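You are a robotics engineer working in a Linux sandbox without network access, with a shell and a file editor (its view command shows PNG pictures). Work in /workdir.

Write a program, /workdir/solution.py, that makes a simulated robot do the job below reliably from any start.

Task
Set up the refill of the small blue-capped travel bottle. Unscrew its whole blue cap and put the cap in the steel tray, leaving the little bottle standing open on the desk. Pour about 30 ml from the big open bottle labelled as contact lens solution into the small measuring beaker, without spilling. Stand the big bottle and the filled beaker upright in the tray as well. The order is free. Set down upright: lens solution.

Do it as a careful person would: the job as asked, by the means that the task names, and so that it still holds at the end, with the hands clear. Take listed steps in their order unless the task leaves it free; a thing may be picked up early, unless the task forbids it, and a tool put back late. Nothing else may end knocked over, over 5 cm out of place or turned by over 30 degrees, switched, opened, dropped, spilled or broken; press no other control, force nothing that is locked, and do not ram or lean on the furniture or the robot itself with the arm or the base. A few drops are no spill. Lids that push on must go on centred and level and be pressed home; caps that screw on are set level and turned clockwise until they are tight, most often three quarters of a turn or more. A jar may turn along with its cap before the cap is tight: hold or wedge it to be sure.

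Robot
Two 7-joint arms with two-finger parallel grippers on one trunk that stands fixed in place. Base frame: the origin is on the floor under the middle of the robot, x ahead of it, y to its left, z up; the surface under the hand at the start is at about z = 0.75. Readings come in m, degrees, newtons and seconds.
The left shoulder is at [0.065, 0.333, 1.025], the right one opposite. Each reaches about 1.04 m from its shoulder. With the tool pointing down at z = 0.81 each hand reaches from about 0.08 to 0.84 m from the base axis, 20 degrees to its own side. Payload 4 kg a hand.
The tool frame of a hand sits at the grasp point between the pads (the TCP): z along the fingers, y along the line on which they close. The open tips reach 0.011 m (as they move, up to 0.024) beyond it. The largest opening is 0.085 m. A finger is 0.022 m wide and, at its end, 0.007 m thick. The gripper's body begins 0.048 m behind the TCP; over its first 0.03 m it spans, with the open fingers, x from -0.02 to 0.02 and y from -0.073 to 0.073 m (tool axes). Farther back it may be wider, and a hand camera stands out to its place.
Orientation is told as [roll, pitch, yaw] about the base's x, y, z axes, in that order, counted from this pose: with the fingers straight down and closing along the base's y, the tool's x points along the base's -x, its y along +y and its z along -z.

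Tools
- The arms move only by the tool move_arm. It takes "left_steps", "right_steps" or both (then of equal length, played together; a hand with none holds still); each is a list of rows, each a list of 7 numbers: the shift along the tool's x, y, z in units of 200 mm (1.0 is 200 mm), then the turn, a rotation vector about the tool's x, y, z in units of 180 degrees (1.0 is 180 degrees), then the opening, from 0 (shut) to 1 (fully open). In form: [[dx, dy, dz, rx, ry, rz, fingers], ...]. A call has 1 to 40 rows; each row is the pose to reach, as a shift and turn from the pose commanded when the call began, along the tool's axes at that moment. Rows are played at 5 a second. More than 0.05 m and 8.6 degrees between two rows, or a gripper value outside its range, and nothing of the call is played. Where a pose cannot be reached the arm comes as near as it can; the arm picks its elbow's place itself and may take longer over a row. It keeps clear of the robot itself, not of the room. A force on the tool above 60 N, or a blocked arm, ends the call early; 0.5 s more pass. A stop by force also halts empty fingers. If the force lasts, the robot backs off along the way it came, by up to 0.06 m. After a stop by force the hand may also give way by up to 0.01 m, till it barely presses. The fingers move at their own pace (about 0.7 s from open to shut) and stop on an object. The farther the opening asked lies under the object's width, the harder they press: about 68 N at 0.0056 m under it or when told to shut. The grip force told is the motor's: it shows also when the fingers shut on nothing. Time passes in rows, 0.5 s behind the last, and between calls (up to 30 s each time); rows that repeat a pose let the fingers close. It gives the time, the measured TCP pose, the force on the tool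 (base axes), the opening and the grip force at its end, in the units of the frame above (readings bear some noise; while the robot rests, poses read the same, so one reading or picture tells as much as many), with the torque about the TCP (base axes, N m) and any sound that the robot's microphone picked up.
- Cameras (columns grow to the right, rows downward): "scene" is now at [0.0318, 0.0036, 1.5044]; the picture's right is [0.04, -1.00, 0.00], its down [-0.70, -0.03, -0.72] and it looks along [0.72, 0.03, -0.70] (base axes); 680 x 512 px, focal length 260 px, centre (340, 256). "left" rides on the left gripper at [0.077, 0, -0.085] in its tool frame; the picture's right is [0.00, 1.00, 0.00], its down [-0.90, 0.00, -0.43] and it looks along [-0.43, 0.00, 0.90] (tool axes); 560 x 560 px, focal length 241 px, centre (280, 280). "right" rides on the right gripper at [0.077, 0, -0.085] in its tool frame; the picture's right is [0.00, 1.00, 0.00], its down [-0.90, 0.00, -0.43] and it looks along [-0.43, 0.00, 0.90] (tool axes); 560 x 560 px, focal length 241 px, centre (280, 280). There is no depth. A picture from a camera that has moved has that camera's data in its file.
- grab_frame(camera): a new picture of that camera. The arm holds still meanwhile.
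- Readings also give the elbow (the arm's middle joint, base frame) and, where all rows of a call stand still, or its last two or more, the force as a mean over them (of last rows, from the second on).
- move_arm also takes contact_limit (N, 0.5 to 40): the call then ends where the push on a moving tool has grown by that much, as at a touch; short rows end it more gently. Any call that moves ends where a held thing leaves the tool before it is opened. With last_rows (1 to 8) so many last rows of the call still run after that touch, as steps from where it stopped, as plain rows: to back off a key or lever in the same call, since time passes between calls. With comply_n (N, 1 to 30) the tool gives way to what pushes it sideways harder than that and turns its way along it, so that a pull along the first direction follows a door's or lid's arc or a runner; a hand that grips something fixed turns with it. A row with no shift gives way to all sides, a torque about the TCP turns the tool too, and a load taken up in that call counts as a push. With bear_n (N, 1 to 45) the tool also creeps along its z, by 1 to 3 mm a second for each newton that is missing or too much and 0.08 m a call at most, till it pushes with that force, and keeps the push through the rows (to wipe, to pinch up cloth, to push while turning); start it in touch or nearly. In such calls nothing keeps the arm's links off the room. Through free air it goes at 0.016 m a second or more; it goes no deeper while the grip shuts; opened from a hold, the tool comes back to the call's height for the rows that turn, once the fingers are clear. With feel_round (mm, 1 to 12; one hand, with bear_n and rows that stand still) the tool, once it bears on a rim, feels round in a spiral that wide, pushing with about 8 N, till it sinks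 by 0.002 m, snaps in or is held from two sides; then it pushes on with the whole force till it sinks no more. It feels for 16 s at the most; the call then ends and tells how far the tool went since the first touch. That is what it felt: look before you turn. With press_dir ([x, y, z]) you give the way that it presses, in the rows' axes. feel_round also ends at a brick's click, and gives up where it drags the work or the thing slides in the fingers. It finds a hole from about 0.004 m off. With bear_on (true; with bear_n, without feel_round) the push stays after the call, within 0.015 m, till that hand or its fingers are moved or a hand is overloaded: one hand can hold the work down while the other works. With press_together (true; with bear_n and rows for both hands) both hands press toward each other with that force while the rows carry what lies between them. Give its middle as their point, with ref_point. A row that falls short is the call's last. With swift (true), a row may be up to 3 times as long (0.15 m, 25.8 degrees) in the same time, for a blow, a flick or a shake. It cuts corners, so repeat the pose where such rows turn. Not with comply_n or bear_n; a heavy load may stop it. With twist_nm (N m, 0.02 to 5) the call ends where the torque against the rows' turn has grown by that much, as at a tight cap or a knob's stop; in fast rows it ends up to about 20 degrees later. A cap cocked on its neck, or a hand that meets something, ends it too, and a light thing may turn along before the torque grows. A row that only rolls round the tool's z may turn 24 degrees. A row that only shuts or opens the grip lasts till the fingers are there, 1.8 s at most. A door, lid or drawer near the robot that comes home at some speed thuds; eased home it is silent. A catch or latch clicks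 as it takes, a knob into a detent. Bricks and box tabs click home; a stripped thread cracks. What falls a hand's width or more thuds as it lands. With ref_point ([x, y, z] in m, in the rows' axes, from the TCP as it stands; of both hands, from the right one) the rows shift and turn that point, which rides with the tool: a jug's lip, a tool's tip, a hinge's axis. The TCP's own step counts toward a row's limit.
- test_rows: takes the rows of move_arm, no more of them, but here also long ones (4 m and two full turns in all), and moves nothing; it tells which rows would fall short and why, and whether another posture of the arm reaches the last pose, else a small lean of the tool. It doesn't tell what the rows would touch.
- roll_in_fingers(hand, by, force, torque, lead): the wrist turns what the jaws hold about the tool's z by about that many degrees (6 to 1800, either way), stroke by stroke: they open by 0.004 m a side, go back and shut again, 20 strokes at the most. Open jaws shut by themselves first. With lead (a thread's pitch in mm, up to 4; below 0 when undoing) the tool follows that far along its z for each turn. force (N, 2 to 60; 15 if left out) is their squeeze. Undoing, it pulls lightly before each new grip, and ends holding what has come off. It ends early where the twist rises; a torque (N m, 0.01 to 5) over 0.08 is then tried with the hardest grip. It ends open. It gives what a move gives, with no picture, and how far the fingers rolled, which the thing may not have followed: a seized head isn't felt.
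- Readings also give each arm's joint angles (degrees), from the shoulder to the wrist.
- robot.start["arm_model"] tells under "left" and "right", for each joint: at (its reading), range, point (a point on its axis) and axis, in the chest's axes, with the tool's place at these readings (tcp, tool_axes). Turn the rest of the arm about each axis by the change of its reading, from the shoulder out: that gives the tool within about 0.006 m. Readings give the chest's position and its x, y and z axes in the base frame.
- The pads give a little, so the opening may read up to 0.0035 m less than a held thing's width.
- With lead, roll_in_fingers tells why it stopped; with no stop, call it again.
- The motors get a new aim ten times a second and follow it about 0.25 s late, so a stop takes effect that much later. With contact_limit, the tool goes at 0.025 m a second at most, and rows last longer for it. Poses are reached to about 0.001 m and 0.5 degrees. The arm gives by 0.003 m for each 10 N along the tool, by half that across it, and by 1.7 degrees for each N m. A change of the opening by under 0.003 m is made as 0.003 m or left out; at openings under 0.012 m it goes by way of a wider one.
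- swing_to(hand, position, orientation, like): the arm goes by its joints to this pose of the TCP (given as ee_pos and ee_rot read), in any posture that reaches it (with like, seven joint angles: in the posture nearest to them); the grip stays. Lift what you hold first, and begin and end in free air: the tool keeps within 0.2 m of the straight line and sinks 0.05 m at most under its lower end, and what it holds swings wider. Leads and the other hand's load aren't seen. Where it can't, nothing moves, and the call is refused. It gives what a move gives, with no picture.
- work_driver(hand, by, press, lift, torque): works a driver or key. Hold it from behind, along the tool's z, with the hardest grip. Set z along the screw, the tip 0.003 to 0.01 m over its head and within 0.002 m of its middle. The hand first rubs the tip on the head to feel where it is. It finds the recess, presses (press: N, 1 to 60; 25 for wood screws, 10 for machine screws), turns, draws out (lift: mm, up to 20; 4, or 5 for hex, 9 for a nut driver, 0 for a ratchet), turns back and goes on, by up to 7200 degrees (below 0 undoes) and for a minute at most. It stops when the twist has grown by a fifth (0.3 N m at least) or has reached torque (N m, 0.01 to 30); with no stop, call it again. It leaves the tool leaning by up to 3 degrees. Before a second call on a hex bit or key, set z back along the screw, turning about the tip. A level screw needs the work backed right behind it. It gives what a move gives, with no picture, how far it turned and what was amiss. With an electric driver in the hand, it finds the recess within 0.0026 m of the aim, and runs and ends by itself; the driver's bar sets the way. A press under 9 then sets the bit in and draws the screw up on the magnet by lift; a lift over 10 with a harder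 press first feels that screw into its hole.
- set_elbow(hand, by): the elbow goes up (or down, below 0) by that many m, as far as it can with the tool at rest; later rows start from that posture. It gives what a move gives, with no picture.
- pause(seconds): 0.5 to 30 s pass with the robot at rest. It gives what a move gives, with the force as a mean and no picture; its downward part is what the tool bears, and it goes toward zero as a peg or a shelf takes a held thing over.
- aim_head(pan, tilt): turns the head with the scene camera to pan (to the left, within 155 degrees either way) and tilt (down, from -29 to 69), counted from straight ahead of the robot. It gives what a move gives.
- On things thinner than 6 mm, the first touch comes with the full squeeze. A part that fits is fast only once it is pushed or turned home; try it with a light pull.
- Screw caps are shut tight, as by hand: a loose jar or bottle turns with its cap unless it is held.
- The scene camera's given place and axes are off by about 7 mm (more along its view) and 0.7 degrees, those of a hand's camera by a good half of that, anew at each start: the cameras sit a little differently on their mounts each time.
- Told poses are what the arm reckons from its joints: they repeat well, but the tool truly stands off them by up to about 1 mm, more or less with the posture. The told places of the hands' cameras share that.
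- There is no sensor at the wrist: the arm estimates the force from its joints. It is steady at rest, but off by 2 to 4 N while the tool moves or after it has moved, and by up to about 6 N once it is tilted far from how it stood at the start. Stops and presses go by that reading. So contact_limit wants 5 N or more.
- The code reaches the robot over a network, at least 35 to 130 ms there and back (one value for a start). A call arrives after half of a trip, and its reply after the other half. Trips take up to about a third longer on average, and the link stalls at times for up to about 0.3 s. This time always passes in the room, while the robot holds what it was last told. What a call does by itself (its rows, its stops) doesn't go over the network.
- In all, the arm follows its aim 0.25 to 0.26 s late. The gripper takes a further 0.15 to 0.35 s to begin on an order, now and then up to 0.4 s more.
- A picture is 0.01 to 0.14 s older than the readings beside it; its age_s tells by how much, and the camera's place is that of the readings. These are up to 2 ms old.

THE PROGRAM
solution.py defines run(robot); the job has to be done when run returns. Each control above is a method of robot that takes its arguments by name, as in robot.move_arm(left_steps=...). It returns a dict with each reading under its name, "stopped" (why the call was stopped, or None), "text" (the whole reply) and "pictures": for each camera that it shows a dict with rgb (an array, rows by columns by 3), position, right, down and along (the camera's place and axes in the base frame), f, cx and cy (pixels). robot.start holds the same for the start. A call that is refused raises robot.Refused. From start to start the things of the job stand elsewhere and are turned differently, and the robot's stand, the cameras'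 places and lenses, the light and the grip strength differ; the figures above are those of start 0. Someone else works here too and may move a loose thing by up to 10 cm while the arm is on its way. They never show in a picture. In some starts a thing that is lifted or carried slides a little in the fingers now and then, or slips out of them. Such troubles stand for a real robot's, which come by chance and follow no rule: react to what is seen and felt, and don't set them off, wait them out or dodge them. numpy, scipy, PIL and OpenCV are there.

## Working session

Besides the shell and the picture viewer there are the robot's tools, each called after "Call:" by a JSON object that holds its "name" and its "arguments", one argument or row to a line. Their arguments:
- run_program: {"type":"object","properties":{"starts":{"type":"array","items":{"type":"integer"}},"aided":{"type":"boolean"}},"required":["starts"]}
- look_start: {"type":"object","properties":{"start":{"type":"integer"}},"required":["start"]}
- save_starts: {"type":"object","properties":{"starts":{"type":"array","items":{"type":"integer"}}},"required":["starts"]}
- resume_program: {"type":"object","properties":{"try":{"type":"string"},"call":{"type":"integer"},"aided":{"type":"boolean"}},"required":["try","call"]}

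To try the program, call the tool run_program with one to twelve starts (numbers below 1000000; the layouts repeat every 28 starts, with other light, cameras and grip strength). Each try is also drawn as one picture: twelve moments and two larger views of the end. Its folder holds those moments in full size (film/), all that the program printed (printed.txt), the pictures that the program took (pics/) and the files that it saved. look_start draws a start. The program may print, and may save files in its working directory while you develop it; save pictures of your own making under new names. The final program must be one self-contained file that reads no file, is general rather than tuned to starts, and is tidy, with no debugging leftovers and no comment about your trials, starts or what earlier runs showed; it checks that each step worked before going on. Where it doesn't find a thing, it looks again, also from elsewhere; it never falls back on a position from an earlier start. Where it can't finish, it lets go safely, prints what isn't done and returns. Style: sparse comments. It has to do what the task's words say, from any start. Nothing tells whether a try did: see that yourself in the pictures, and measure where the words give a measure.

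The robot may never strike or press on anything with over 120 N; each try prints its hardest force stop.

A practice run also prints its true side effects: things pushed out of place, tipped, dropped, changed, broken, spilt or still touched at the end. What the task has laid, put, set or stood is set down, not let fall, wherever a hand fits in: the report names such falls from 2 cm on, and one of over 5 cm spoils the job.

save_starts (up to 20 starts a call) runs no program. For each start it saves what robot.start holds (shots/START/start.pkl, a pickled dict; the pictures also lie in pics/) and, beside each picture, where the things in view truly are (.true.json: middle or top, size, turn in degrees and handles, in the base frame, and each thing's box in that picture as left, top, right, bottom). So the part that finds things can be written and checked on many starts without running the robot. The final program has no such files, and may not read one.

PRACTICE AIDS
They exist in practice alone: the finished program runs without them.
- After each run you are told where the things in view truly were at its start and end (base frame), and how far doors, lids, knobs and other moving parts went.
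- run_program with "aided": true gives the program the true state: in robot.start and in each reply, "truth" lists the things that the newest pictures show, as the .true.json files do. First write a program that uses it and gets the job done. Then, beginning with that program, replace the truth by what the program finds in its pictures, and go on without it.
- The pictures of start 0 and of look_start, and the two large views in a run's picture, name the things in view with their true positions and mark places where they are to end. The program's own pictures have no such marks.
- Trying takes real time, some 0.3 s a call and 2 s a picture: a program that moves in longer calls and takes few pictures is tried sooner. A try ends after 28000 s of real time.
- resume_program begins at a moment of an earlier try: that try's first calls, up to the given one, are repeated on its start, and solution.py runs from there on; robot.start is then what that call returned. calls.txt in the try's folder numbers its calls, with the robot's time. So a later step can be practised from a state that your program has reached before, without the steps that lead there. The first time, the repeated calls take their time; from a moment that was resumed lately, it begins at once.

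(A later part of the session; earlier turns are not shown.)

Call:
{"name": "run_program", "arguments": {
  "starts": [28,29,30,31,32,33,34,35,36,37,38,39],
  "aided": true
}}

```text
start 28: the program ran to its end; ended at 21 s after 15 calls; force stops 0; side effects: none; picture: runs/012_start28/film.png
truly, at the start (base frame, m): blue-capped travel bottle middle [0.829, 0.208, 0.79], turned -80.0 degrees; steel tray top [0.47, 0.112, 0.753], turned -92.0 degrees; lens solution bottle middle [0.571, -0.085, 0.856], turned 100.0 degrees; measuring beaker middle [0.77, 0.393, 0.781], turned 45.0 degrees; steel tray middle [0.47, 0.112, 0.759], turned -90.0 degrees
truly, at the end (base frame, m): blue-capped travel bottle middle [0.829, 0.208, 0.79], turned -80.0 degrees; steel tray top [0.47, 0.112, 0.753], turned -92.0 degrees; lens solution bottle middle [0.571, -0.085, 0.856], turned 100.0 degrees; measuring beaker middle [0.77, 0.393, 0.781], turned 45.0 degrees; blue flip lid middle [0.829, 0.208, 0.837], turned to -0.0 degrees (shut 0.0, open 150.0); bottle cap middle [0.829, 0.208, 0.824], turned -80.0 degrees; screw pump middle [0.78, -0.227, 0.767], turned 172.0 degrees; pump head middle [0.799, -0.095, 0.764], slid to -0.0 (shut 0.0, open 0.013); steel tray middle [0.47, 0.112, 0.759], turned -90.0 degrees; funnel middle [0.65, 0.529, 0.781], turned -50.0 degrees
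truly, parts that move: blue flip lid turns from 0 (shut) to 150 (open) degrees: -0 at the start, -0 to -0 on the way, -0 at the end; pump head slides from 0 (shut) to 13 (open) mm: -0 at the start, -0 to -0 on the way, -0 at the end

start 29: the program ran to its end; ended at 20 s after 16 calls; force stops 0; side effects: none; picture: runs/012_start29/film.png
truly, at the start (base frame, m): blue-capped travel bottle middle [0.879, 0.154, 0.79], turned -80.0 degrees; steel tray top [0.52, 0.058, 0.753], turned -92.0 degrees; lens solution bottle middle [0.741, -0.214, 0.856], turned -1.0 degrees; measuring beaker middle [0.861, 0.011, 0.781], turned 39.0 degrees; steel tray middle [0.52, 0.058, 0.759], turned -90.0 degrees; funnel middle [0.7, 0.479, 0.781], turned -50.0 degrees; screw pump middle [0.747, -0.354, 0.767], turned -172.0 degrees; blue flip lid middle [0.879, 0.154, 0.837], turned to -0.0 degrees (shut 0.0, open 150.0); bottle cap middle [0.879, 0.154, 0.824], turned -80.0 degrees
truly, at the end (base frame, m): blue-capped travel bottle middle [0.879, 0.154, 0.79], turned -80.0 degrees; steel tray top [0.52, 0.058, 0.753], turned -92.0 degrees; lens solution bottle middle [0.741, -0.214, 0.856], turned -1.0 degrees; measuring beaker middle [0.861, 0.011, 0.781], turned 39.0 degrees; blue flip lid middle [0.879, 0.154, 0.837], turned to -0.0 degrees (shut 0.0, open 150.0); bottle cap middle [0.879, 0.154, 0.824], turned -80.0 degrees; screw pump middle [0.747, -0.354, 0.767], turned -172.0 degrees; steel tray middle [0.52, 0.058, 0.759], turned -90.0 degrees; funnel middle [0.7, 0.479, 0.781], turned -50.0 degrees
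truly, parts that move: blue flip lid turns from 0 (shut) to 150 (open) degrees: -0 at the start, -0 to -0 on the way, -0 at the end

start 30: the program ran to its end; ended at 18 s after 14 calls; force stops 0; side effects: none; picture: runs/012_start30/film.png
truly, at the start (base frame, m): blue-capped travel bottle middle [0.839, 0.045, 0.79], turned -80.0 degrees; steel tray top [0.48, -0.05, 0.753], turned -92.0 degrees; lens solution bottle middle [0.667, -0.009, 0.856], turned -85.0 degrees; measuring beaker middle [0.767, 0.003, 0.781], turned 61.0 degrees; steel tray middle [0.48, -0.05, 0.759], turned -90.0 degrees
truly, at the end (base frame, m): blue-capped travel bottle middle [0.839, 0.045, 0.79], turned -80.0 degrees; steel tray top [0.48, -0.05, 0.753], turned -92.0 degrees; lens solution bottle middle [0.667, -0.009, 0.856], turned -85.0 degrees; measuring beaker middle [0.767, 0.003, 0.781], turned 61.0 degrees; screw pump middle [0.73, -0.227, 0.767], turned 172.0 degrees; blue flip lid middle [0.839, 0.045, 0.837], turned to -0.0 degrees (shut 0.0, open 150.0); bottle cap middle [0.839, 0.045, 0.824], turned -80.0 degrees; pump head middle [0.749, -0.095, 0.764], slid to -0.0 (shut 0.0, open 0.013); steel tray middle [0.48, -0.05, 0.759], turned -90.0 degrees
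truly, parts that move: blue flip lid turns from 0 (shut) to 150 (open) degrees: -0 at the start, -0 to -0 on the way, -0 at the end; pump head slides from 0 (shut) to 13 (open) mm: -0 at the start, -0 to -0 on the way, -0 at the end

start 31: the program ran to its end; ended at 19 s after 14 calls; force stops 0; side effects: none; picture: runs/012_start31/film.png
truly, at the start (base frame, m): blue-capped travel bottle middle [0.879, 0.148, 0.79], turned -80.0 degrees; steel tray top [0.52, 0.052, 0.753], turned -92.0 degrees; lens solution bottle middle [0.632, -0.23, 0.856], turned 43.0 degrees; measuring beaker middle [0.812, 0.03, 0.781], turned 61.0 degrees; steel tray middle [0.52, 0.052, 0.759], turned -90.0 degrees
truly, at the end (base frame, m): blue-capped travel bottle middle [0.879, 0.148, 0.79], turned -80.0 degrees; steel tray top [0.52, 0.052, 0.753], turned -92.0 degrees; lens solution bottle middle [0.632, -0.23, 0.856], turned 43.0 degrees; measuring beaker middle [0.812, 0.03, 0.781], turned 61.0 degrees; blue flip lid middle [0.879, 0.148, 0.837], turned to -0.0 degrees (shut 0.0, open 150.0); bottle cap middle [0.879, 0.148, 0.824], turned -80.0 degrees; screw pump middle [0.83, -0.227, 0.767], turned 172.0 degrees; pump head middle [0.849, -0.095, 0.764], slid to -0.0 (shut 0.0, open 0.013); steel tray middle [0.52, 0.052, 0.759], turned -90.0 degrees; funnel middle [0.7, 0.529, 0.781], turned -50.0 degrees
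truly, parts that move: blue flip lid turns from 0 (shut) to 150 (open) degrees: -0 at the start, -0 to -0 on the way, -0 at the end; pump head slides from 0 (shut) to 13 (open) mm: -0 at the start, -0 to -0 on the way, -0 at the end

start 32: the program ran to its end; ended at 23 s after 17 calls; force stops 0; side effects: none; picture: runs/012_start32/film.png
truly, at the start (base frame, m): blue-capped travel bottle middle [0.929, 0.175, 0.79], turned -80.0 degrees; steel tray top [0.57, 0.079, 0.753], turned -92.0 degrees; lens solution bottle middle [0.671, 0.259, 0.856], turned 172.0 degrees; measuring beaker middle [0.843, 0.194, 0.781], turned 97.0 degrees; steel tray middle [0.57, 0.079, 0.759], turned -90.0 degrees
truly, at the end (base frame, m): blue-capped travel bottle middle [0.929, 0.175, 0.79], turned -80.0 degrees; steel tray top [0.57, 0.079, 0.753], turned -92.0 degrees; lens solution bottle middle [0.671, 0.259, 0.856], turned 172.0 degrees; measuring beaker middle [0.843, 0.194, 0.781], turned 97.0 degrees; blue flip lid middle [0.929, 0.175, 0.837], turned to -0.0 degrees (shut 0.0, open 150.0); bottle cap middle [0.929, 0.175, 0.824], turned -80.0 degrees; screw pump middle [0.88, -0.227, 0.767], turned 172.0 degrees; steel tray middle [0.57, 0.079, 0.759], turned -90.0 degrees; pump head middle [0.899, -0.095, 0.764], slid to -0.0 (shut 0.0, open 0.013); funnel middle [0.75, 0.529, 0.781], turned -50.0 degrees
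truly, parts that move: blue flip lid turns from 0 (shut) to 150 (open) degrees: -0 at the start, -0 to -0 on the way, -0 at the end; pump head slides from 0 (shut) to 13 (open) mm: -0 at the start, -0 to -0 on the way, -0 at the end

start 33: the program ran to its end; ended at 19 s after 15 calls; force stops 0; side effects: none; picture: runs/012_start33/film.png
truly, at the start (base frame, m): blue-capped travel bottle middle [0.829, -0.005, 0.79], turned -80.0 degrees; steel tray top [0.47, -0.1, 0.753], turned -92.0 degrees; lens solution bottle middle [0.79, -0.204, 0.856], turned -151.0 degrees; measuring beaker middle [0.774, -0.069, 0.781], turned 128.0 degrees; steel tray middle [0.47, -0.1, 0.759], turned -90.0 degrees
truly, at the end (base frame, m): blue-capped travel bottle middle [0.829, -0.005, 0.79], turned -80.0 degrees; steel tray top [0.47, -0.1, 0.753], turned -92.0 degrees; lens solution bottle middle [0.79, -0.204, 0.856], turned -151.0 degrees; measuring beaker middle [0.774, -0.069, 0.781], turned 128.0 degrees; screw pump middle [0.709, -0.166, 0.767], turned -9.0 degrees; blue flip lid middle [0.829, -0.005, 0.837], turned to -0.0 degrees (shut 0.0, open 150.0); bottle cap middle [0.829, -0.005, 0.824], turned -80.0 degrees; pump head middle [0.729, -0.034, 0.764], slid to -0.0 (shut 0.0, open 0.013); steel tray middle [0.47, -0.1, 0.759], turned -90.0 degrees
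truly, parts that move: pump head slides from 0 (shut) to 13 (open) mm: -0 at the start, -0 to -0 on the way, -0 at the end; blue flip lid turns from 0 (shut) to 150 (open) degrees: -0 at the start, -0 to -0 on the way, -0 at the end

start 34: the program ran to its end; ended at 27 s after 15 calls; force stops 0; side effects: none; picture: runs/012_start34/film.png
truly, at the start (base frame, m): blue-capped travel bottle middle [0.829, 0.116, 0.79], turned -80.0 degrees; steel tray top [0.47, 0.02, 0.753], turned -92.0 degrees; lens solution bottle middle [0.791, -0.06, 0.856], turned -59.0 degrees; measuring beaker middle [0.647, 0.324, 0.781], turned 89.0 degrees; steel tray middle [0.47, 0.02, 0.759], turned -90.0 degrees; funnel middle [0.65, 0.529, 0.781], turned -50.0 degrees; blue flip lid middle [0.829, 0.116, 0.837], turned to -0.0 degrees (shut 0.0, open 150.0); bottle cap middle [0.829, 0.116, 0.824], turned -80.0 degrees
truly, at the end (base frame, m): blue-capped travel bottle middle [0.829, 0.116, 0.79], turned -80.0 degrees; steel tray top [0.47, 0.02, 0.753], turned -92.0 degrees; lens solution bottle middle [0.791, -0.06, 0.856], turned -59.0 degrees; measuring beaker middle [0.647, 0.324, 0.781], turned 89.0 degrees; blue flip lid middle [0.829, 0.116, 0.837], turned to -0.0 degrees (shut 0.0, open 150.0); bottle cap middle [0.829, 0.116, 0.824], turned -80.0 degrees; screw pump middle [0.78, -0.227, 0.767], turned 172.0 degrees; pump head middle [0.799, -0.095, 0.764], slid to -0.0 (shut 0.0, open 0.013); funnel middle [0.65, 0.529, 0.781], turned -50.0 degrees; steel tray middle [0.47, 0.02, 0.759], turned -90.0 degrees
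truly, parts that move: blue flip lid turns from 0 (shut) to 150 (open) degrees: -0 at the start, -0 to -0 on the way, -0 at the end; pump head slides from 0 (shut) to 13 (open) mm: -0 at the start, -0 to -0 on the way, -0 at the end

start 35: the program ran to its end; ended at 18 s after 14 calls; force stops 0; side effects: none; picture: runs/012_start35/film.png
truly, at the start (base frame, m): blue-capped travel bottle middle [0.829, 0.128, 0.79], turned -80.0 degrees; steel tray top [0.47, 0.033, 0.753], turned -92.0 degrees; lens solution bottle middle [0.692, -0.118, 0.856], turned -71.0 degrees; measuring beaker middle [0.632, 0.179, 0.781], turned -32.0 degrees; steel tray middle [0.47, 0.033, 0.759], turned -90.0 degrees
truly, at the end (base frame, m): blue-capped travel bottle middle [0.829, 0.128, 0.79], turned -80.0 degrees; steel tray top [0.47, 0.033, 0.753], turned -92.0 degrees; lens solution bottle middle [0.692, -0.118, 0.856], turned -71.0 degrees; measuring beaker middle [0.632, 0.179, 0.781], turned -32.0 degrees; blue flip lid middle [0.829, 0.128, 0.837], turned to -0.0 degrees (shut 0.0, open 150.0); bottle cap middle [0.829, 0.128, 0.824], turned -80.0 degrees; screw pump middle [0.775, -0.279, 0.767], turned 171.0 degrees; pump head middle [0.798, -0.147, 0.764], slid to -0.0 (shut 0.0, open 0.013); funnel middle [0.65, 0.479, 0.781], turned -50.0 degrees; steel tray middle [0.47, 0.033, 0.759], turned -90.0 degrees
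truly, parts that move: blue flip lid turns from 0 (shut) to 150 (open) degrees: -0 at the start, -0 to -0 on the way, -0 at the end; pump head slides from 0 (shut) to 13 (open) mm: -0 at the start, -0 to -0 on the way, -0 at the end

start 36: the program ran to its end; ended at 19 s after 15 calls; force stops 0; side effects: none; picture: runs/012_start36/film.png
truly, at the start (base frame, m): blue-capped travel bottle middle [0.831, -0.005, 0.79], turned -80.0 degrees; steel tray top [0.472, -0.1, 0.753], turned -92.0 degrees; lens solution bottle middle [0.717, -0.248, 0.856], turned 131.0 degrees; measuring beaker middle [0.596, 0.127, 0.781], turned 80.0 degrees; steel tray middle [0.472, -0.1, 0.759], turned -90.0 degrees
truly, at the end (base frame, m): blue-capped travel bottle middle [0.831, -0.005, 0.79], turned -80.0 degrees; steel tray top [0.472, -0.1, 0.753], turned -92.0 degrees; lens solution bottle middle [0.717, -0.248, 0.856], turned 131.0 degrees; measuring beaker middle [0.596, 0.127, 0.781], turned 80.0 degrees; screw pump middle [0.845, -0.334, 0.767], turned 177.0 degrees; blue flip lid middle [0.831, -0.005, 0.837], turned to -0.0 degrees (shut 0.0, open 150.0); pump head middle [0.853, -0.201, 0.764], slid to -0.0 (shut 0.0, open 0.013); bottle cap middle [0.831, -0.005, 0.824], turned -80.0 degrees; funnel middle [0.7, 0.479, 0.781], turned -50.0 degrees; steel tray middle [0.472, -0.1, 0.759], turned -90.0 degrees
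truly, parts that move: blue flip lid turns from 0 (shut) to 150 (open) degrees: -0 at the start, -0 to -0 on the way, -0 at the end; pump head slides from 0 (shut) to 13 (open) mm: -0 at the start, -0 to -0 on the way, -0 at the end

start 37: the program ran to its end; ended at 19 s after 15 calls; force stops 0; side effects: none; picture: runs/012_start37/film.png
truly, at the start (base frame, m): blue-capped travel bottle middle [0.829, 0.129, 0.79], turned -80.0 degrees; steel tray top [0.47, 0.033, 0.753], turned -92.0 degrees; lens solution bottle middle [0.6, -0.184, 0.856], turned -34.0 degrees; measuring beaker middle [0.556, 0.275, 0.781], turned 52.0 degrees; steel tray middle [0.47, 0.033, 0.759], turned -90.0 degrees
truly, at the end (base frame, m): blue-capped travel bottle middle [0.829, 0.129, 0.79], turned -80.0 degrees; steel tray top [0.47, 0.033, 0.753], turned -92.0 degrees; lens solution bottle middle [0.6, -0.184, 0.856], turned -34.0 degrees; measuring beaker middle [0.556, 0.275, 0.781], turned 52.0 degrees; blue flip lid middle [0.829, 0.129, 0.837], turned to -0.0 degrees (shut 0.0, open 150.0); bottle cap middle [0.829, 0.129, 0.824], turned -80.0 degrees; screw pump middle [0.78, -0.277, 0.767], turned 172.0 degrees; pump head middle [0.799, -0.145, 0.764], slid to -0.0 (shut 0.0, open 0.013); funnel middle [0.65, 0.479, 0.781], turned -50.0 degrees; steel tray middle [0.47, 0.033, 0.759], turned -90.0 degrees
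truly, parts that move: blue flip lid turns from 0 (shut) to 150 (open) degrees: -0 at the start, -0 to -0 on the way, -0 at the end; pump head slides from 0 (shut) to 13 (open) mm: -0 at the start, -0 to -0 on the way, -0 at the end

start 38: the program ran to its end; ended at 22 s after 15 calls; force stops 0; side effects: none; picture: runs/012_start38/film.png
truly, at the start (base frame, m): blue-capped travel bottle middle [0.929, 0.004, 0.79], turned -80.0 degrees; steel tray top [0.57, -0.092, 0.753], turned -92.0 degrees; lens solution bottle middle [0.914, -0.236, 0.856], turned 1.0 degrees; measuring beaker middle [0.538, 0.153, 0.781], turned 142.0 degrees; steel tray middle [0.57, -0.092, 0.759], turned -90.0 degrees
truly, at the end (base frame, m): blue-capped travel bottle middle [0.929, 0.004, 0.79], turned -80.0 degrees; steel tray top [0.57, -0.092, 0.753], turned -92.0 degrees; lens solution bottle middle [0.914, -0.236, 0.856], turned 1.0 degrees; measuring beaker middle [0.538, 0.153, 0.781], turned 142.0 degrees; screw pump middle [0.872, -0.226, 0.767], turned 168.0 degrees; steel tray middle [0.57, -0.092, 0.759], turned -90.0 degrees; pump head middle [0.901, -0.095, 0.764], slid to -0.0 (shut 0.0, open 0.013); blue flip lid middle [0.929, 0.004, 0.837], turned to -0.0 degrees (shut 0.0, open 150.0); bottle cap middle [0.929, 0.004, 0.824], turned -80.0 degrees; funnel middle [0.75, 0.529, 0.781], turned -50.0 degrees
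truly, parts that move: blue flip lid turns from 0 (shut) to 150 (open) degrees: -0 at the start, -0 to -0 on the way, -0 at the end; pump head slides from 0 (shut) to 13 (open) mm: -0 at the start, -0 to -0 on the way, -0 at the end

start 39: the program ran to its end; ended at 26 s after 15 calls; force stops 0; side effects: none; picture: runs/012_start39/film.png
truly, at the start (base frame, m): blue-capped travel bottle middle [0.879, -0.081, 0.79], turned -80.0 degrees; steel tray top [0.52, -0.177, 0.753], turned -92.0 degrees; lens solution bottle middle [0.82, -0.021, 0.856], turned 102.0 degrees; measuring beaker middle [0.792, -0.24, 0.781], turned -50.0 degrees; steel tray middle [0.52, -0.177, 0.759], turned -90.0 degrees; screw pump middle [0.745, -0.261, 0.767], turned -18.0 degrees
truly, at the end (base frame, m): blue-capped travel bottle middle [0.879, -0.081, 0.79], turned -80.0 degrees; steel tray top [0.52, -0.177, 0.753], turned -92.0 degrees; lens solution bottle middle [0.82, -0.021, 0.856], turned 102.0 degrees; measuring beaker middle [0.792, -0.24, 0.781], turned -50.0 degrees; screw pump middle [0.745, -0.261, 0.767], turned -18.0 degrees; blue flip lid middle [0.879, -0.081, 0.837], turned to -0.0 degrees (shut 0.0, open 150.0); pump head middle [0.784, -0.133, 0.764], slid to -0.0 (shut 0.0, open 0.013); bottle cap middle [0.879, -0.081, 0.824], turned -80.0 degrees; steel tray middle [0.52, -0.177, 0.759], turned -90.0 degrees; funnel middle [0.7, 0.479, 0.781], turned -50.0 degrees
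truly, parts that move: pump head slides from 0 (shut) to 13 (open) mm: -0 at the start, -0 to -0 on the way, -0 at the end; blue flip lid turns from 0 (shut) to 150 (open) degrees: -0 at the start, -0 to -0 on the way, -0 at the end
```

Call:
{"name": "run_program", "arguments": {
  "starts": [40,41,42,43,44,45,46,47,48,49,50,51],
  "aided": true
}}

```text
start 40: the program ran to its end; ended at 19 s after 14 calls; force stops 0; side effects: none; picture: runs/013_start40/film.png
truly, at the start (base frame, m): blue-capped travel bottle middle [0.852, 0.045, 0.79], turned -80.0 degrees; steel tray top [0.493, -0.05, 0.753], turned -92.0 degrees; lens solution bottle middle [0.751, -0.033, 0.856], turned 55.0 degrees; measuring beaker middle [0.557, 0.253, 0.781], turned 130.0 degrees; steel tray middle [0.493, -0.05, 0.759], turned -90.0 degrees
truly, at the end (base frame, m): blue-capped travel bottle middle [0.852, 0.045, 0.79], turned -80.0 degrees; steel tray top [0.493, -0.05, 0.753], turned -92.0 degrees; lens solution bottle middle [0.751, -0.033, 0.856], turned 55.0 degrees; measuring beaker middle [0.557, 0.253, 0.781], turned 130.0 degrees; blue flip lid middle [0.852, 0.045, 0.837], turned to -0.0 degrees (shut 0.0, open 150.0); bottle cap middle [0.852, 0.045, 0.824], turned -80.0 degrees; screw pump middle [0.88, -0.227, 0.767], turned 172.0 degrees; pump head middle [0.899, -0.095, 0.764], slid to -0.0 (shut 0.0, open 0.013); steel tray middle [0.493, -0.05, 0.759], turned -90.0 degrees; funnel middle [0.75, 0.529, 0.781], turned -50.0 degrees
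truly, parts that move: blue flip lid turns from 0 (shut) to 150 (open) degrees: -0 at the start, -0 to -0 on the way, -0 at the end; pump head slides from 0 (shut) to 13 (open) mm: -0 at the start, -0 to -0 on the way, -0 at the end

start 41: the program ran to its end; ended at 19 s after 16 calls; force stops 0; side effects: none; picture: runs/013_start41/film.png
truly, at the start (base frame, m): blue-capped travel bottle middle [0.929, 0.148, 0.79], turned -80.0 degrees; steel tray top [0.57, 0.053, 0.753], turned -92.0 degrees; lens solution bottle middle [0.878, -0.077, 0.856], turned -97.0 degrees; measuring beaker middle [0.802, 0.112, 0.781], turned 82.0 degrees; steel tray middle [0.57, 0.053, 0.759], turned -90.0 degrees
truly, at the end (base frame, m): blue-capped travel bottle middle [0.929, 0.148, 0.79], turned -80.0 degrees; steel tray top [0.57, 0.053, 0.753], turned -92.0 degrees; lens solution bottle middle [0.878, -0.077, 0.856], turned -97.0 degrees; measuring beaker middle [0.802, 0.112, 0.781], turned 82.0 degrees; blue flip lid middle [0.929, 0.148, 0.837], turned to -0.0 degrees (shut 0.0, open 150.0); bottle cap middle [0.929, 0.148, 0.824], turned -80.0 degrees; screw pump middle [0.865, -0.228, 0.767], turned 164.0 degrees; steel tray middle [0.57, 0.053, 0.759], turned -90.0 degrees; funnel middle [0.75, 0.529, 0.781], turned -50.0 degrees
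truly, parts that move: blue flip lid turns from 0 (shut) to 150 (open) degrees: -0 at the start, -0 to -0 on the way, -0 at the end

start 42: the program ran to its end; ended at 19 s after 15 calls; force stops 0; side effects: none; picture: runs/013_start42/film.png
truly, at the start (base frame, m): blue-capped travel bottle middle [0.944, 0.045, 0.79], turned -80.0 degrees; steel tray top [0.585, -0.05, 0.753], turned -92.0 degrees; lens solution bottle middle [0.94, -0.141, 0.856], turned 103.0 degrees; measuring beaker middle [0.798, -0.087, 0.781], turned 84.0 degrees; steel tray middle [0.585, -0.05, 0.759], turned -90.0 degrees
truly, at the end (base frame, m): blue-capped travel bottle middle [0.944, 0.045, 0.79], turned -80.0 degrees; steel tray top [0.585, -0.05, 0.753], turned -92.0 degrees; lens solution bottle middle [0.94, -0.141, 0.856], turned 103.0 degrees; measuring beaker middle [0.798, -0.087, 0.781], turned 84.0 degrees; screw pump middle [0.778, -0.112, 0.767], turned -168.0 degrees; pump head middle [0.752, 0.019, 0.764], slid to -0.0 (shut 0.0, open 0.013); steel tray middle [0.585, -0.05, 0.759], turned -90.0 degrees; blue flip lid middle [0.944, 0.045, 0.837], turned to -0.0 degrees (shut 0.0, open 150.0); bottle cap middle [0.944, 0.045, 0.824], turned -80.0 degrees; funnel middle [0.7, 0.529, 0.781], turned -50.0 degrees
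truly, parts that move: pump head slides from 0 (shut) to 13 (open) mm: -0 at the start, -0 to -0 on the way, -0 at the end; blue flip lid turns from 0 (shut) to 150 (open) degrees: -0 at the start, -0 to -0 on the way, -0 at the end

start 43: the program ran to its end; ended at 19 s after 14 calls; force stops 0; side effects: none; picture: runs/013_start43/film.png
truly, at the start (base frame, m): blue-capped travel bottle middle [0.879, 0.101, 0.79], turned -80.0 degrees; steel tray top [0.52, 0.006, 0.753], turned -92.0 degrees; lens solution bottle middle [0.798, 0.041, 0.856], turned 12.0 degrees; measuring beaker middle [0.805, -0.062, 0.781], turned 155.0 degrees; steel tray middle [0.52, 0.006, 0.759], turned -90.0 degrees
truly, at the end (base frame, m): blue-capped travel bottle middle [0.879, 0.101, 0.79], turned -80.0 degrees; steel tray top [0.52, 0.006, 0.753], turned -92.0 degrees; lens solution bottle middle [0.798, 0.041, 0.856], turned 12.0 degrees; measuring beaker middle [0.805, -0.062, 0.781], turned 155.0 degrees; blue flip lid middle [0.879, 0.101, 0.837], turned to -0.0 degrees (shut 0.0, open 150.0); screw pump middle [0.768, -0.22, 0.766], turned -5.0 degrees; bottle cap middle [0.879, 0.101, 0.824], turned -80.0 degrees; pump head middle [0.779, -0.087, 0.764], slid to -0.0 (shut 0.0, open 0.013); steel tray middle [0.52, 0.006, 0.759], turned -90.0 degrees; funnel middle [0.7, 0.529, 0.781], turned -50.0 degrees
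truly, parts that move: pump head slides from 0 (shut) to 13 (open) mm: -0 at the start, -0 to -0 on the way, -0 at the end; blue flip lid turns from 0 (shut) to 150 (open) degrees: -0 at the start, -0 to -0 on the way, -0 at the end

start 44: the program ran to its end; ended at 25 s after 17 calls; force stops 0; side effects: none; picture: runs/013_start44/film.png
truly, at the start (base frame, m): blue-capped travel bottle middle [0.829, -0.062, 0.79], turned -80.0 degrees; steel tray top [0.47, -0.157, 0.753], turned -92.0 degrees; lens solution bottle middle [0.847, -0.33, 0.856], turned 7.0 degrees; measuring beaker middle [0.84, 0.047, 0.781], turned -165.0 degrees; steel tray middle [0.47, -0.157, 0.759], turned -90.0 degrees
truly, at the end (base frame, m): blue-capped travel bottle middle [0.829, -0.062, 0.79], turned -80.0 degrees; steel tray top [0.47, -0.157, 0.753], turned -92.0 degrees; lens solution bottle middle [0.847, -0.33, 0.856], turned 7.0 degrees; measuring beaker middle [0.84, 0.047, 0.781], turned -165.0 degrees; blue flip lid middle [0.829, -0.062, 0.837], turned to -0.0 degrees (shut 0.0, open 150.0); bottle cap middle [0.829, -0.062, 0.824], turned -80.0 degrees; screw pump middle [0.78, -0.277, 0.767], turned 172.0 degrees; pump head middle [0.799, -0.145, 0.764], slid to -0.0 (shut 0.0, open 0.013); steel tray middle [0.47, -0.157, 0.759], turned -90.0 degrees; funnel middle [0.65, 0.479, 0.781], turned -50.0 degrees
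truly, parts that move: blue flip lid turns from 0 (shut) to 150 (open) degrees: -0 at the start, -0 to -0 on the way, -0 at the end; pump head slides from 0 (shut) to 13 (open) mm: -0 at the start, -0 to -0 on the way, -0 at the end

start 45: the program ran to its end; ended at 19 s after 15 calls; force stops 0; side effects: none; picture: runs/013_start45/film.png
truly, at the start (base frame, m): blue-capped travel bottle middle [0.879, 0.218, 0.79], turned -80.0 degrees; steel tray top [0.52, 0.123, 0.753], turned -92.0 degrees; lens solution bottle middle [0.936, 0.071, 0.856], turned -71.0 degrees; measuring beaker middle [0.891, 0.302, 0.781], turned 65.0 degrees; steel tray middle [0.52, 0.123, 0.759], turned -90.0 degrees
truly, at the end (base frame, m): blue-capped travel bottle middle [0.879, 0.218, 0.79], turned -80.0 degrees; steel tray top [0.52, 0.123, 0.753], turned -92.0 degrees; lens solution bottle middle [0.936, 0.071, 0.856], turned -71.0 degrees; measuring beaker middle [0.891, 0.302, 0.781], turned 65.0 degrees; blue flip lid middle [0.879, 0.218, 0.837], turned to -0.0 degrees (shut 0.0, open 150.0); bottle cap middle [0.879, 0.218, 0.824], turned -80.0 degrees; screw pump middle [0.83, -0.227, 0.767], turned 172.0 degrees; pump head middle [0.849, -0.095, 0.764], slid to -0.0 (shut 0.0, open 0.013); steel tray middle [0.52, 0.123, 0.759], turned -90.0 degrees; funnel middle [0.7, 0.529, 0.781], turned -50.0 degrees
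truly, parts that move: blue flip lid turns from 0 (shut) to 150 (open) degrees: -0 at the start, -0 to -0 on the way, -0 at the end; pump head slides from 0 (shut) to 13 (open) mm: -0 at the start, -0 to -0 on the way, -0 at the end

start 46: the program ran to its end; ended at 19 s after 15 calls; force stops 0; side effects: none; picture: runs/013_start46/film.png
truly, at the start (base frame, m): blue-capped travel bottle middle [0.798, 0.11, 0.79], turned -85.0 degrees; steel tray top [0.447, 0.0, 0.753], turned -92.0 degrees; lens solution bottle middle [0.705, -0.106, 0.856], turned 118.0 degrees; measuring beaker middle [0.716, 0.32, 0.781], turned 85.0 degrees; steel tray middle [0.447, 0.0, 0.759], turned -90.0 degrees
truly, at the end (base frame, m): blue-capped travel bottle middle [0.798, 0.11, 0.79], turned -85.0 degrees; steel tray top [0.447, 0.0, 0.753], turned -92.0 degrees; lens solution bottle middle [0.705, -0.106, 0.856], turned 118.0 degrees; measuring beaker middle [0.716, 0.32, 0.781], turned 85.0 degrees; blue flip lid middle [0.798, 0.11, 0.837], turned to -0.0 degrees (shut 0.0, open 150.0); bottle cap middle [0.798, 0.11, 0.824], turned -85.0 degrees; screw pump middle [0.862, 0.151, 0.766], turned -37.0 degrees; pump head middle [0.779, 0.046, 0.765], slid to -0.0 (shut 0.0, open 0.013)
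truly, parts that move: blue flip lid turns from 0 (shut) to 150 (open) degrees: -0 at the start, -0 to -0 on the way, -0 at the end; pump head slides from 0 (shut) to 13 (open) mm: -0 at the start, -0 to -0 on the way, -0 at the end

start 47: the program ran to its end; ended at 18 s after 14 calls; force stops 0; side effects: none; picture: runs/013_start47/film.png
truly, at the start (base frame, m): blue-capped travel bottle middle [0.929, 0.056, 0.79], turned -80.0 degrees; steel tray top [0.57, -0.04, 0.753], turned -92.0 degrees; lens solution bottle middle [0.849, -0.227, 0.856], turned -14.0 degrees; measuring beaker middle [0.688, 0.266, 0.781], turned -123.0 degrees; steel tray middle [0.57, -0.04, 0.759], turned -90.0 degrees; screw pump middle [0.639, -0.017, 0.772], turned 29.0 degrees; pump head middle [0.702, -0.135, 0.764], slid to -0.0 (shut 0.0, open 0.013)
truly, at the end (base frame, m): blue-capped travel bottle middle [0.929, 0.056, 0.79], turned -80.0 degrees; steel tray top [0.57, -0.04, 0.753], turned -92.0 degrees; lens solution bottle middle [0.849, -0.227, 0.856], turned -14.0 degrees; measuring beaker middle [0.688, 0.266, 0.781], turned -123.0 degrees; pump head middle [0.702, -0.135, 0.764], slid to -0.0 (shut 0.0, open 0.013); screw pump middle [0.639, -0.017, 0.772], turned 29.0 degrees; blue flip lid middle [0.929, 0.056, 0.837], turned to -0.0 degrees (shut 0.0, open 150.0); bottle cap middle [0.929, 0.056, 0.824], turned -80.0 degrees; steel tray middle [0.57, -0.04, 0.759], turned -90.0 degrees; funnel middle [0.75, 0.479, 0.781], turned -50.0 degrees
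truly, parts that move: pump head slides from 0 (shut) to 13 (open) mm: -0 at the start, -0 to -0 on the way, -0 at the end; blue flip lid turns from 0 (shut) to 150 (open) degrees: -0 at the start, -0 to -0 on the way, -0 at the end

start 48: the program ran to its end; ended at 24 s after 17 calls; force stops 0; side effects: none; picture: runs/013_start48/film.png
truly, at the start (base frame, m): blue-capped travel bottle middle [0.879, 0.228, 0.79], turned -80.0 degrees; steel tray top [0.52, 0.132, 0.753], turned -92.0 degrees; lens solution bottle middle [0.658, 0.165, 0.856], turned 119.0 degrees; measuring beaker middle [0.807, 0.121, 0.781], turned 163.0 degrees; steel tray middle [0.52, 0.132, 0.759], turned -90.0 degrees
truly, at the end (base frame, m): blue-capped travel bottle middle [0.879, 0.228, 0.79], turned -80.0 degrees; steel tray top [0.52, 0.132, 0.753], turned -92.0 degrees; lens solution bottle middle [0.658, 0.165, 0.856], turned 119.0 degrees; measuring beaker middle [0.807, 0.121, 0.781], turned 163.0 degrees; blue flip lid middle [0.879, 0.228, 0.837], turned to -0.0 degrees (shut 0.0, open 150.0); bottle cap middle [0.879, 0.228, 0.824], turned -80.0 degrees; screw pump middle [0.83, -0.227, 0.767], turned 172.0 degrees; pump head middle [0.849, -0.095, 0.764], slid to -0.0 (shut 0.0, open 0.013); steel tray middle [0.52, 0.132, 0.759], turned -90.0 degrees; funnel middle [0.7, 0.529, 0.781], turned -50.0 degrees
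truly, parts that move: blue flip lid turns from 0 (shut) to 150 (open) degrees: -0 at the start, -0 to -0 on the way, -0 at the end; pump head slides from 0 (shut) to 13 (open) mm: -0 at the start, -0 to -0 on the way, -0 at the end

start 49: the program ran to its end; ended at 19 s after 15 calls; force stops 0; side effects: none; picture: runs/013_start49/film.png
truly, at the start (base frame, m): blue-capped travel bottle middle [0.829, 0.101, 0.79], turned -80.0 degrees; steel tray top [0.47, 0.005, 0.753], turned -92.0 degrees; lens solution bottle middle [0.618, 0.008, 0.856], turned -145.0 degrees; measuring beaker middle [0.557, 0.34, 0.781], turned -80.0 degrees; steel tray middle [0.47, 0.005, 0.759], turned -90.0 degrees
truly, at the end (base frame, m): blue-capped travel bottle middle [0.829, 0.101, 0.79], turned -80.0 degrees; steel tray top [0.47, 0.005, 0.753], turned -92.0 degrees; lens solution bottle middle [0.618, 0.008, 0.856], turned -145.0 degrees; measuring beaker middle [0.557, 0.34, 0.781], turned -80.0 degrees; blue flip lid middle [0.829, 0.101, 0.837], turned to -0.0 degrees (shut 0.0, open 150.0); bottle cap middle [0.829, 0.101, 0.824], turned -80.0 degrees; screw pump middle [0.78, -0.227, 0.767], turned 172.0 degrees; pump head middle [0.799, -0.095, 0.764], slid to -0.0 (shut 0.0, open 0.013); funnel middle [0.65, 0.529, 0.781], turned -50.0 degrees
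truly, parts that move: blue flip lid turns from 0 (shut) to 150 (open) degrees: -0 at the start, -0 to -0 on the way, -0 at the end; pump head slides from 0 (shut) to 13 (open) mm: -0 at the start, -0 to -0 on the way, -0 at the end

start 50: the program ran to its end; ended at 20 s after 15 calls; force stops 0; side effects: none; picture: runs/013_start50/film.png
truly, at the start (base frame, m): blue-capped travel bottle middle [0.83, -0.079, 0.79], turned -80.0 degrees; steel tray top [0.47, -0.176, 0.753], turned -92.0 degrees; lens solution bottle middle [0.861, -0.201, 0.856], turned 146.0 degrees; measuring beaker middle [0.517, 0.129, 0.781], turned 32.0 degrees; steel tray middle [0.47, -0.176, 0.759], turned -90.0 degrees; screw pump middle [0.776, -0.227, 0.767], turned 172.0 degrees
truly, at the end (base frame, m): blue-capped travel bottle middle [0.83, -0.079, 0.79], turned -80.0 degrees; steel tray top [0.47, -0.176, 0.753], turned -92.0 degrees; lens solution bottle middle [0.861, -0.201, 0.856], turned 146.0 degrees; measuring beaker middle [0.517, 0.129, 0.781], turned 32.0 degrees; blue flip lid middle [0.83, -0.079, 0.837], turned to -0.0 degrees (shut 0.0, open 150.0); bottle cap middle [0.83, -0.079, 0.824], turned -80.0 degrees; screw pump middle [0.776, -0.227, 0.767], turned 172.0 degrees; pump head middle [0.798, -0.095, 0.764], slid to -0.0 (shut 0.0, open 0.013); steel tray middle [0.47, -0.176, 0.759], turned -90.0 degrees; funnel middle [0.65, 0.529, 0.781], turned -50.0 degrees
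truly, parts that move: blue flip lid turns from 0 (shut) to 150 (open) degrees: -0 at the start, -0 to -0 on the way, -0 at the end; pump head slides from 0 (shut) to 13 (open) mm: -0 at the start, -0 to -0 on the way, -0 at the end

start 51: the program ran to its end; ended at 19 s after 14 calls; force stops 0; side effects: none; picture: runs/013_start51/film.png
truly, at the start (base frame, m): blue-capped travel bottle middle [0.867, 0.095, 0.79], turned -80.0 degrees; steel tray top [0.508, 0.0, 0.753], turned -92.0 degrees; lens solution bottle middle [0.836, -0.163, 0.856], turned -126.0 degrees; measuring beaker middle [0.856, 0.028, 0.781], turned -174.0 degrees; steel tray middle [0.508, 0.0, 0.759], turned -90.0 degrees; screw pump middle [0.635, 0.092, 0.767], turned -7.0 degrees; pump head middle [0.617, -0.041, 0.764], slid to -0.0 (shut 0.0, open 0.013)
truly, at the end (base frame, m): blue-capped travel bottle middle [0.867, 0.095, 0.79], turned -80.0 degrees; steel tray top [0.508, 0.0, 0.753], turned -92.0 degrees; lens solution bottle middle [0.836, -0.163, 0.856], turned -126.0 degrees; measuring beaker middle [0.856, 0.028, 0.781], turned -174.0 degrees; blue flip lid middle [0.867, 0.095, 0.837], turned to -0.0 degrees (shut 0.0, open 150.0); bottle cap middle [0.867, 0.095, 0.824], turned -80.0 degrees; pump head middle [0.617, -0.041, 0.764], slid to -0.0 (shut 0.0, open 0.013); screw pump middle [0.635, 0.092, 0.767], turned -7.0 degrees; steel tray middle [0.508, 0.0, 0.759], turned -90.0 degrees
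truly, parts that move: pump head slides from 0 (shut) to 13 (open) mm: -0 at the start, -0 to -0 on the way, -0 at the end; blue flip lid turns from 0 (shut) to 150 (open) degrees: -0 at the start, -0 to -0 on the way, -0 at the end
```

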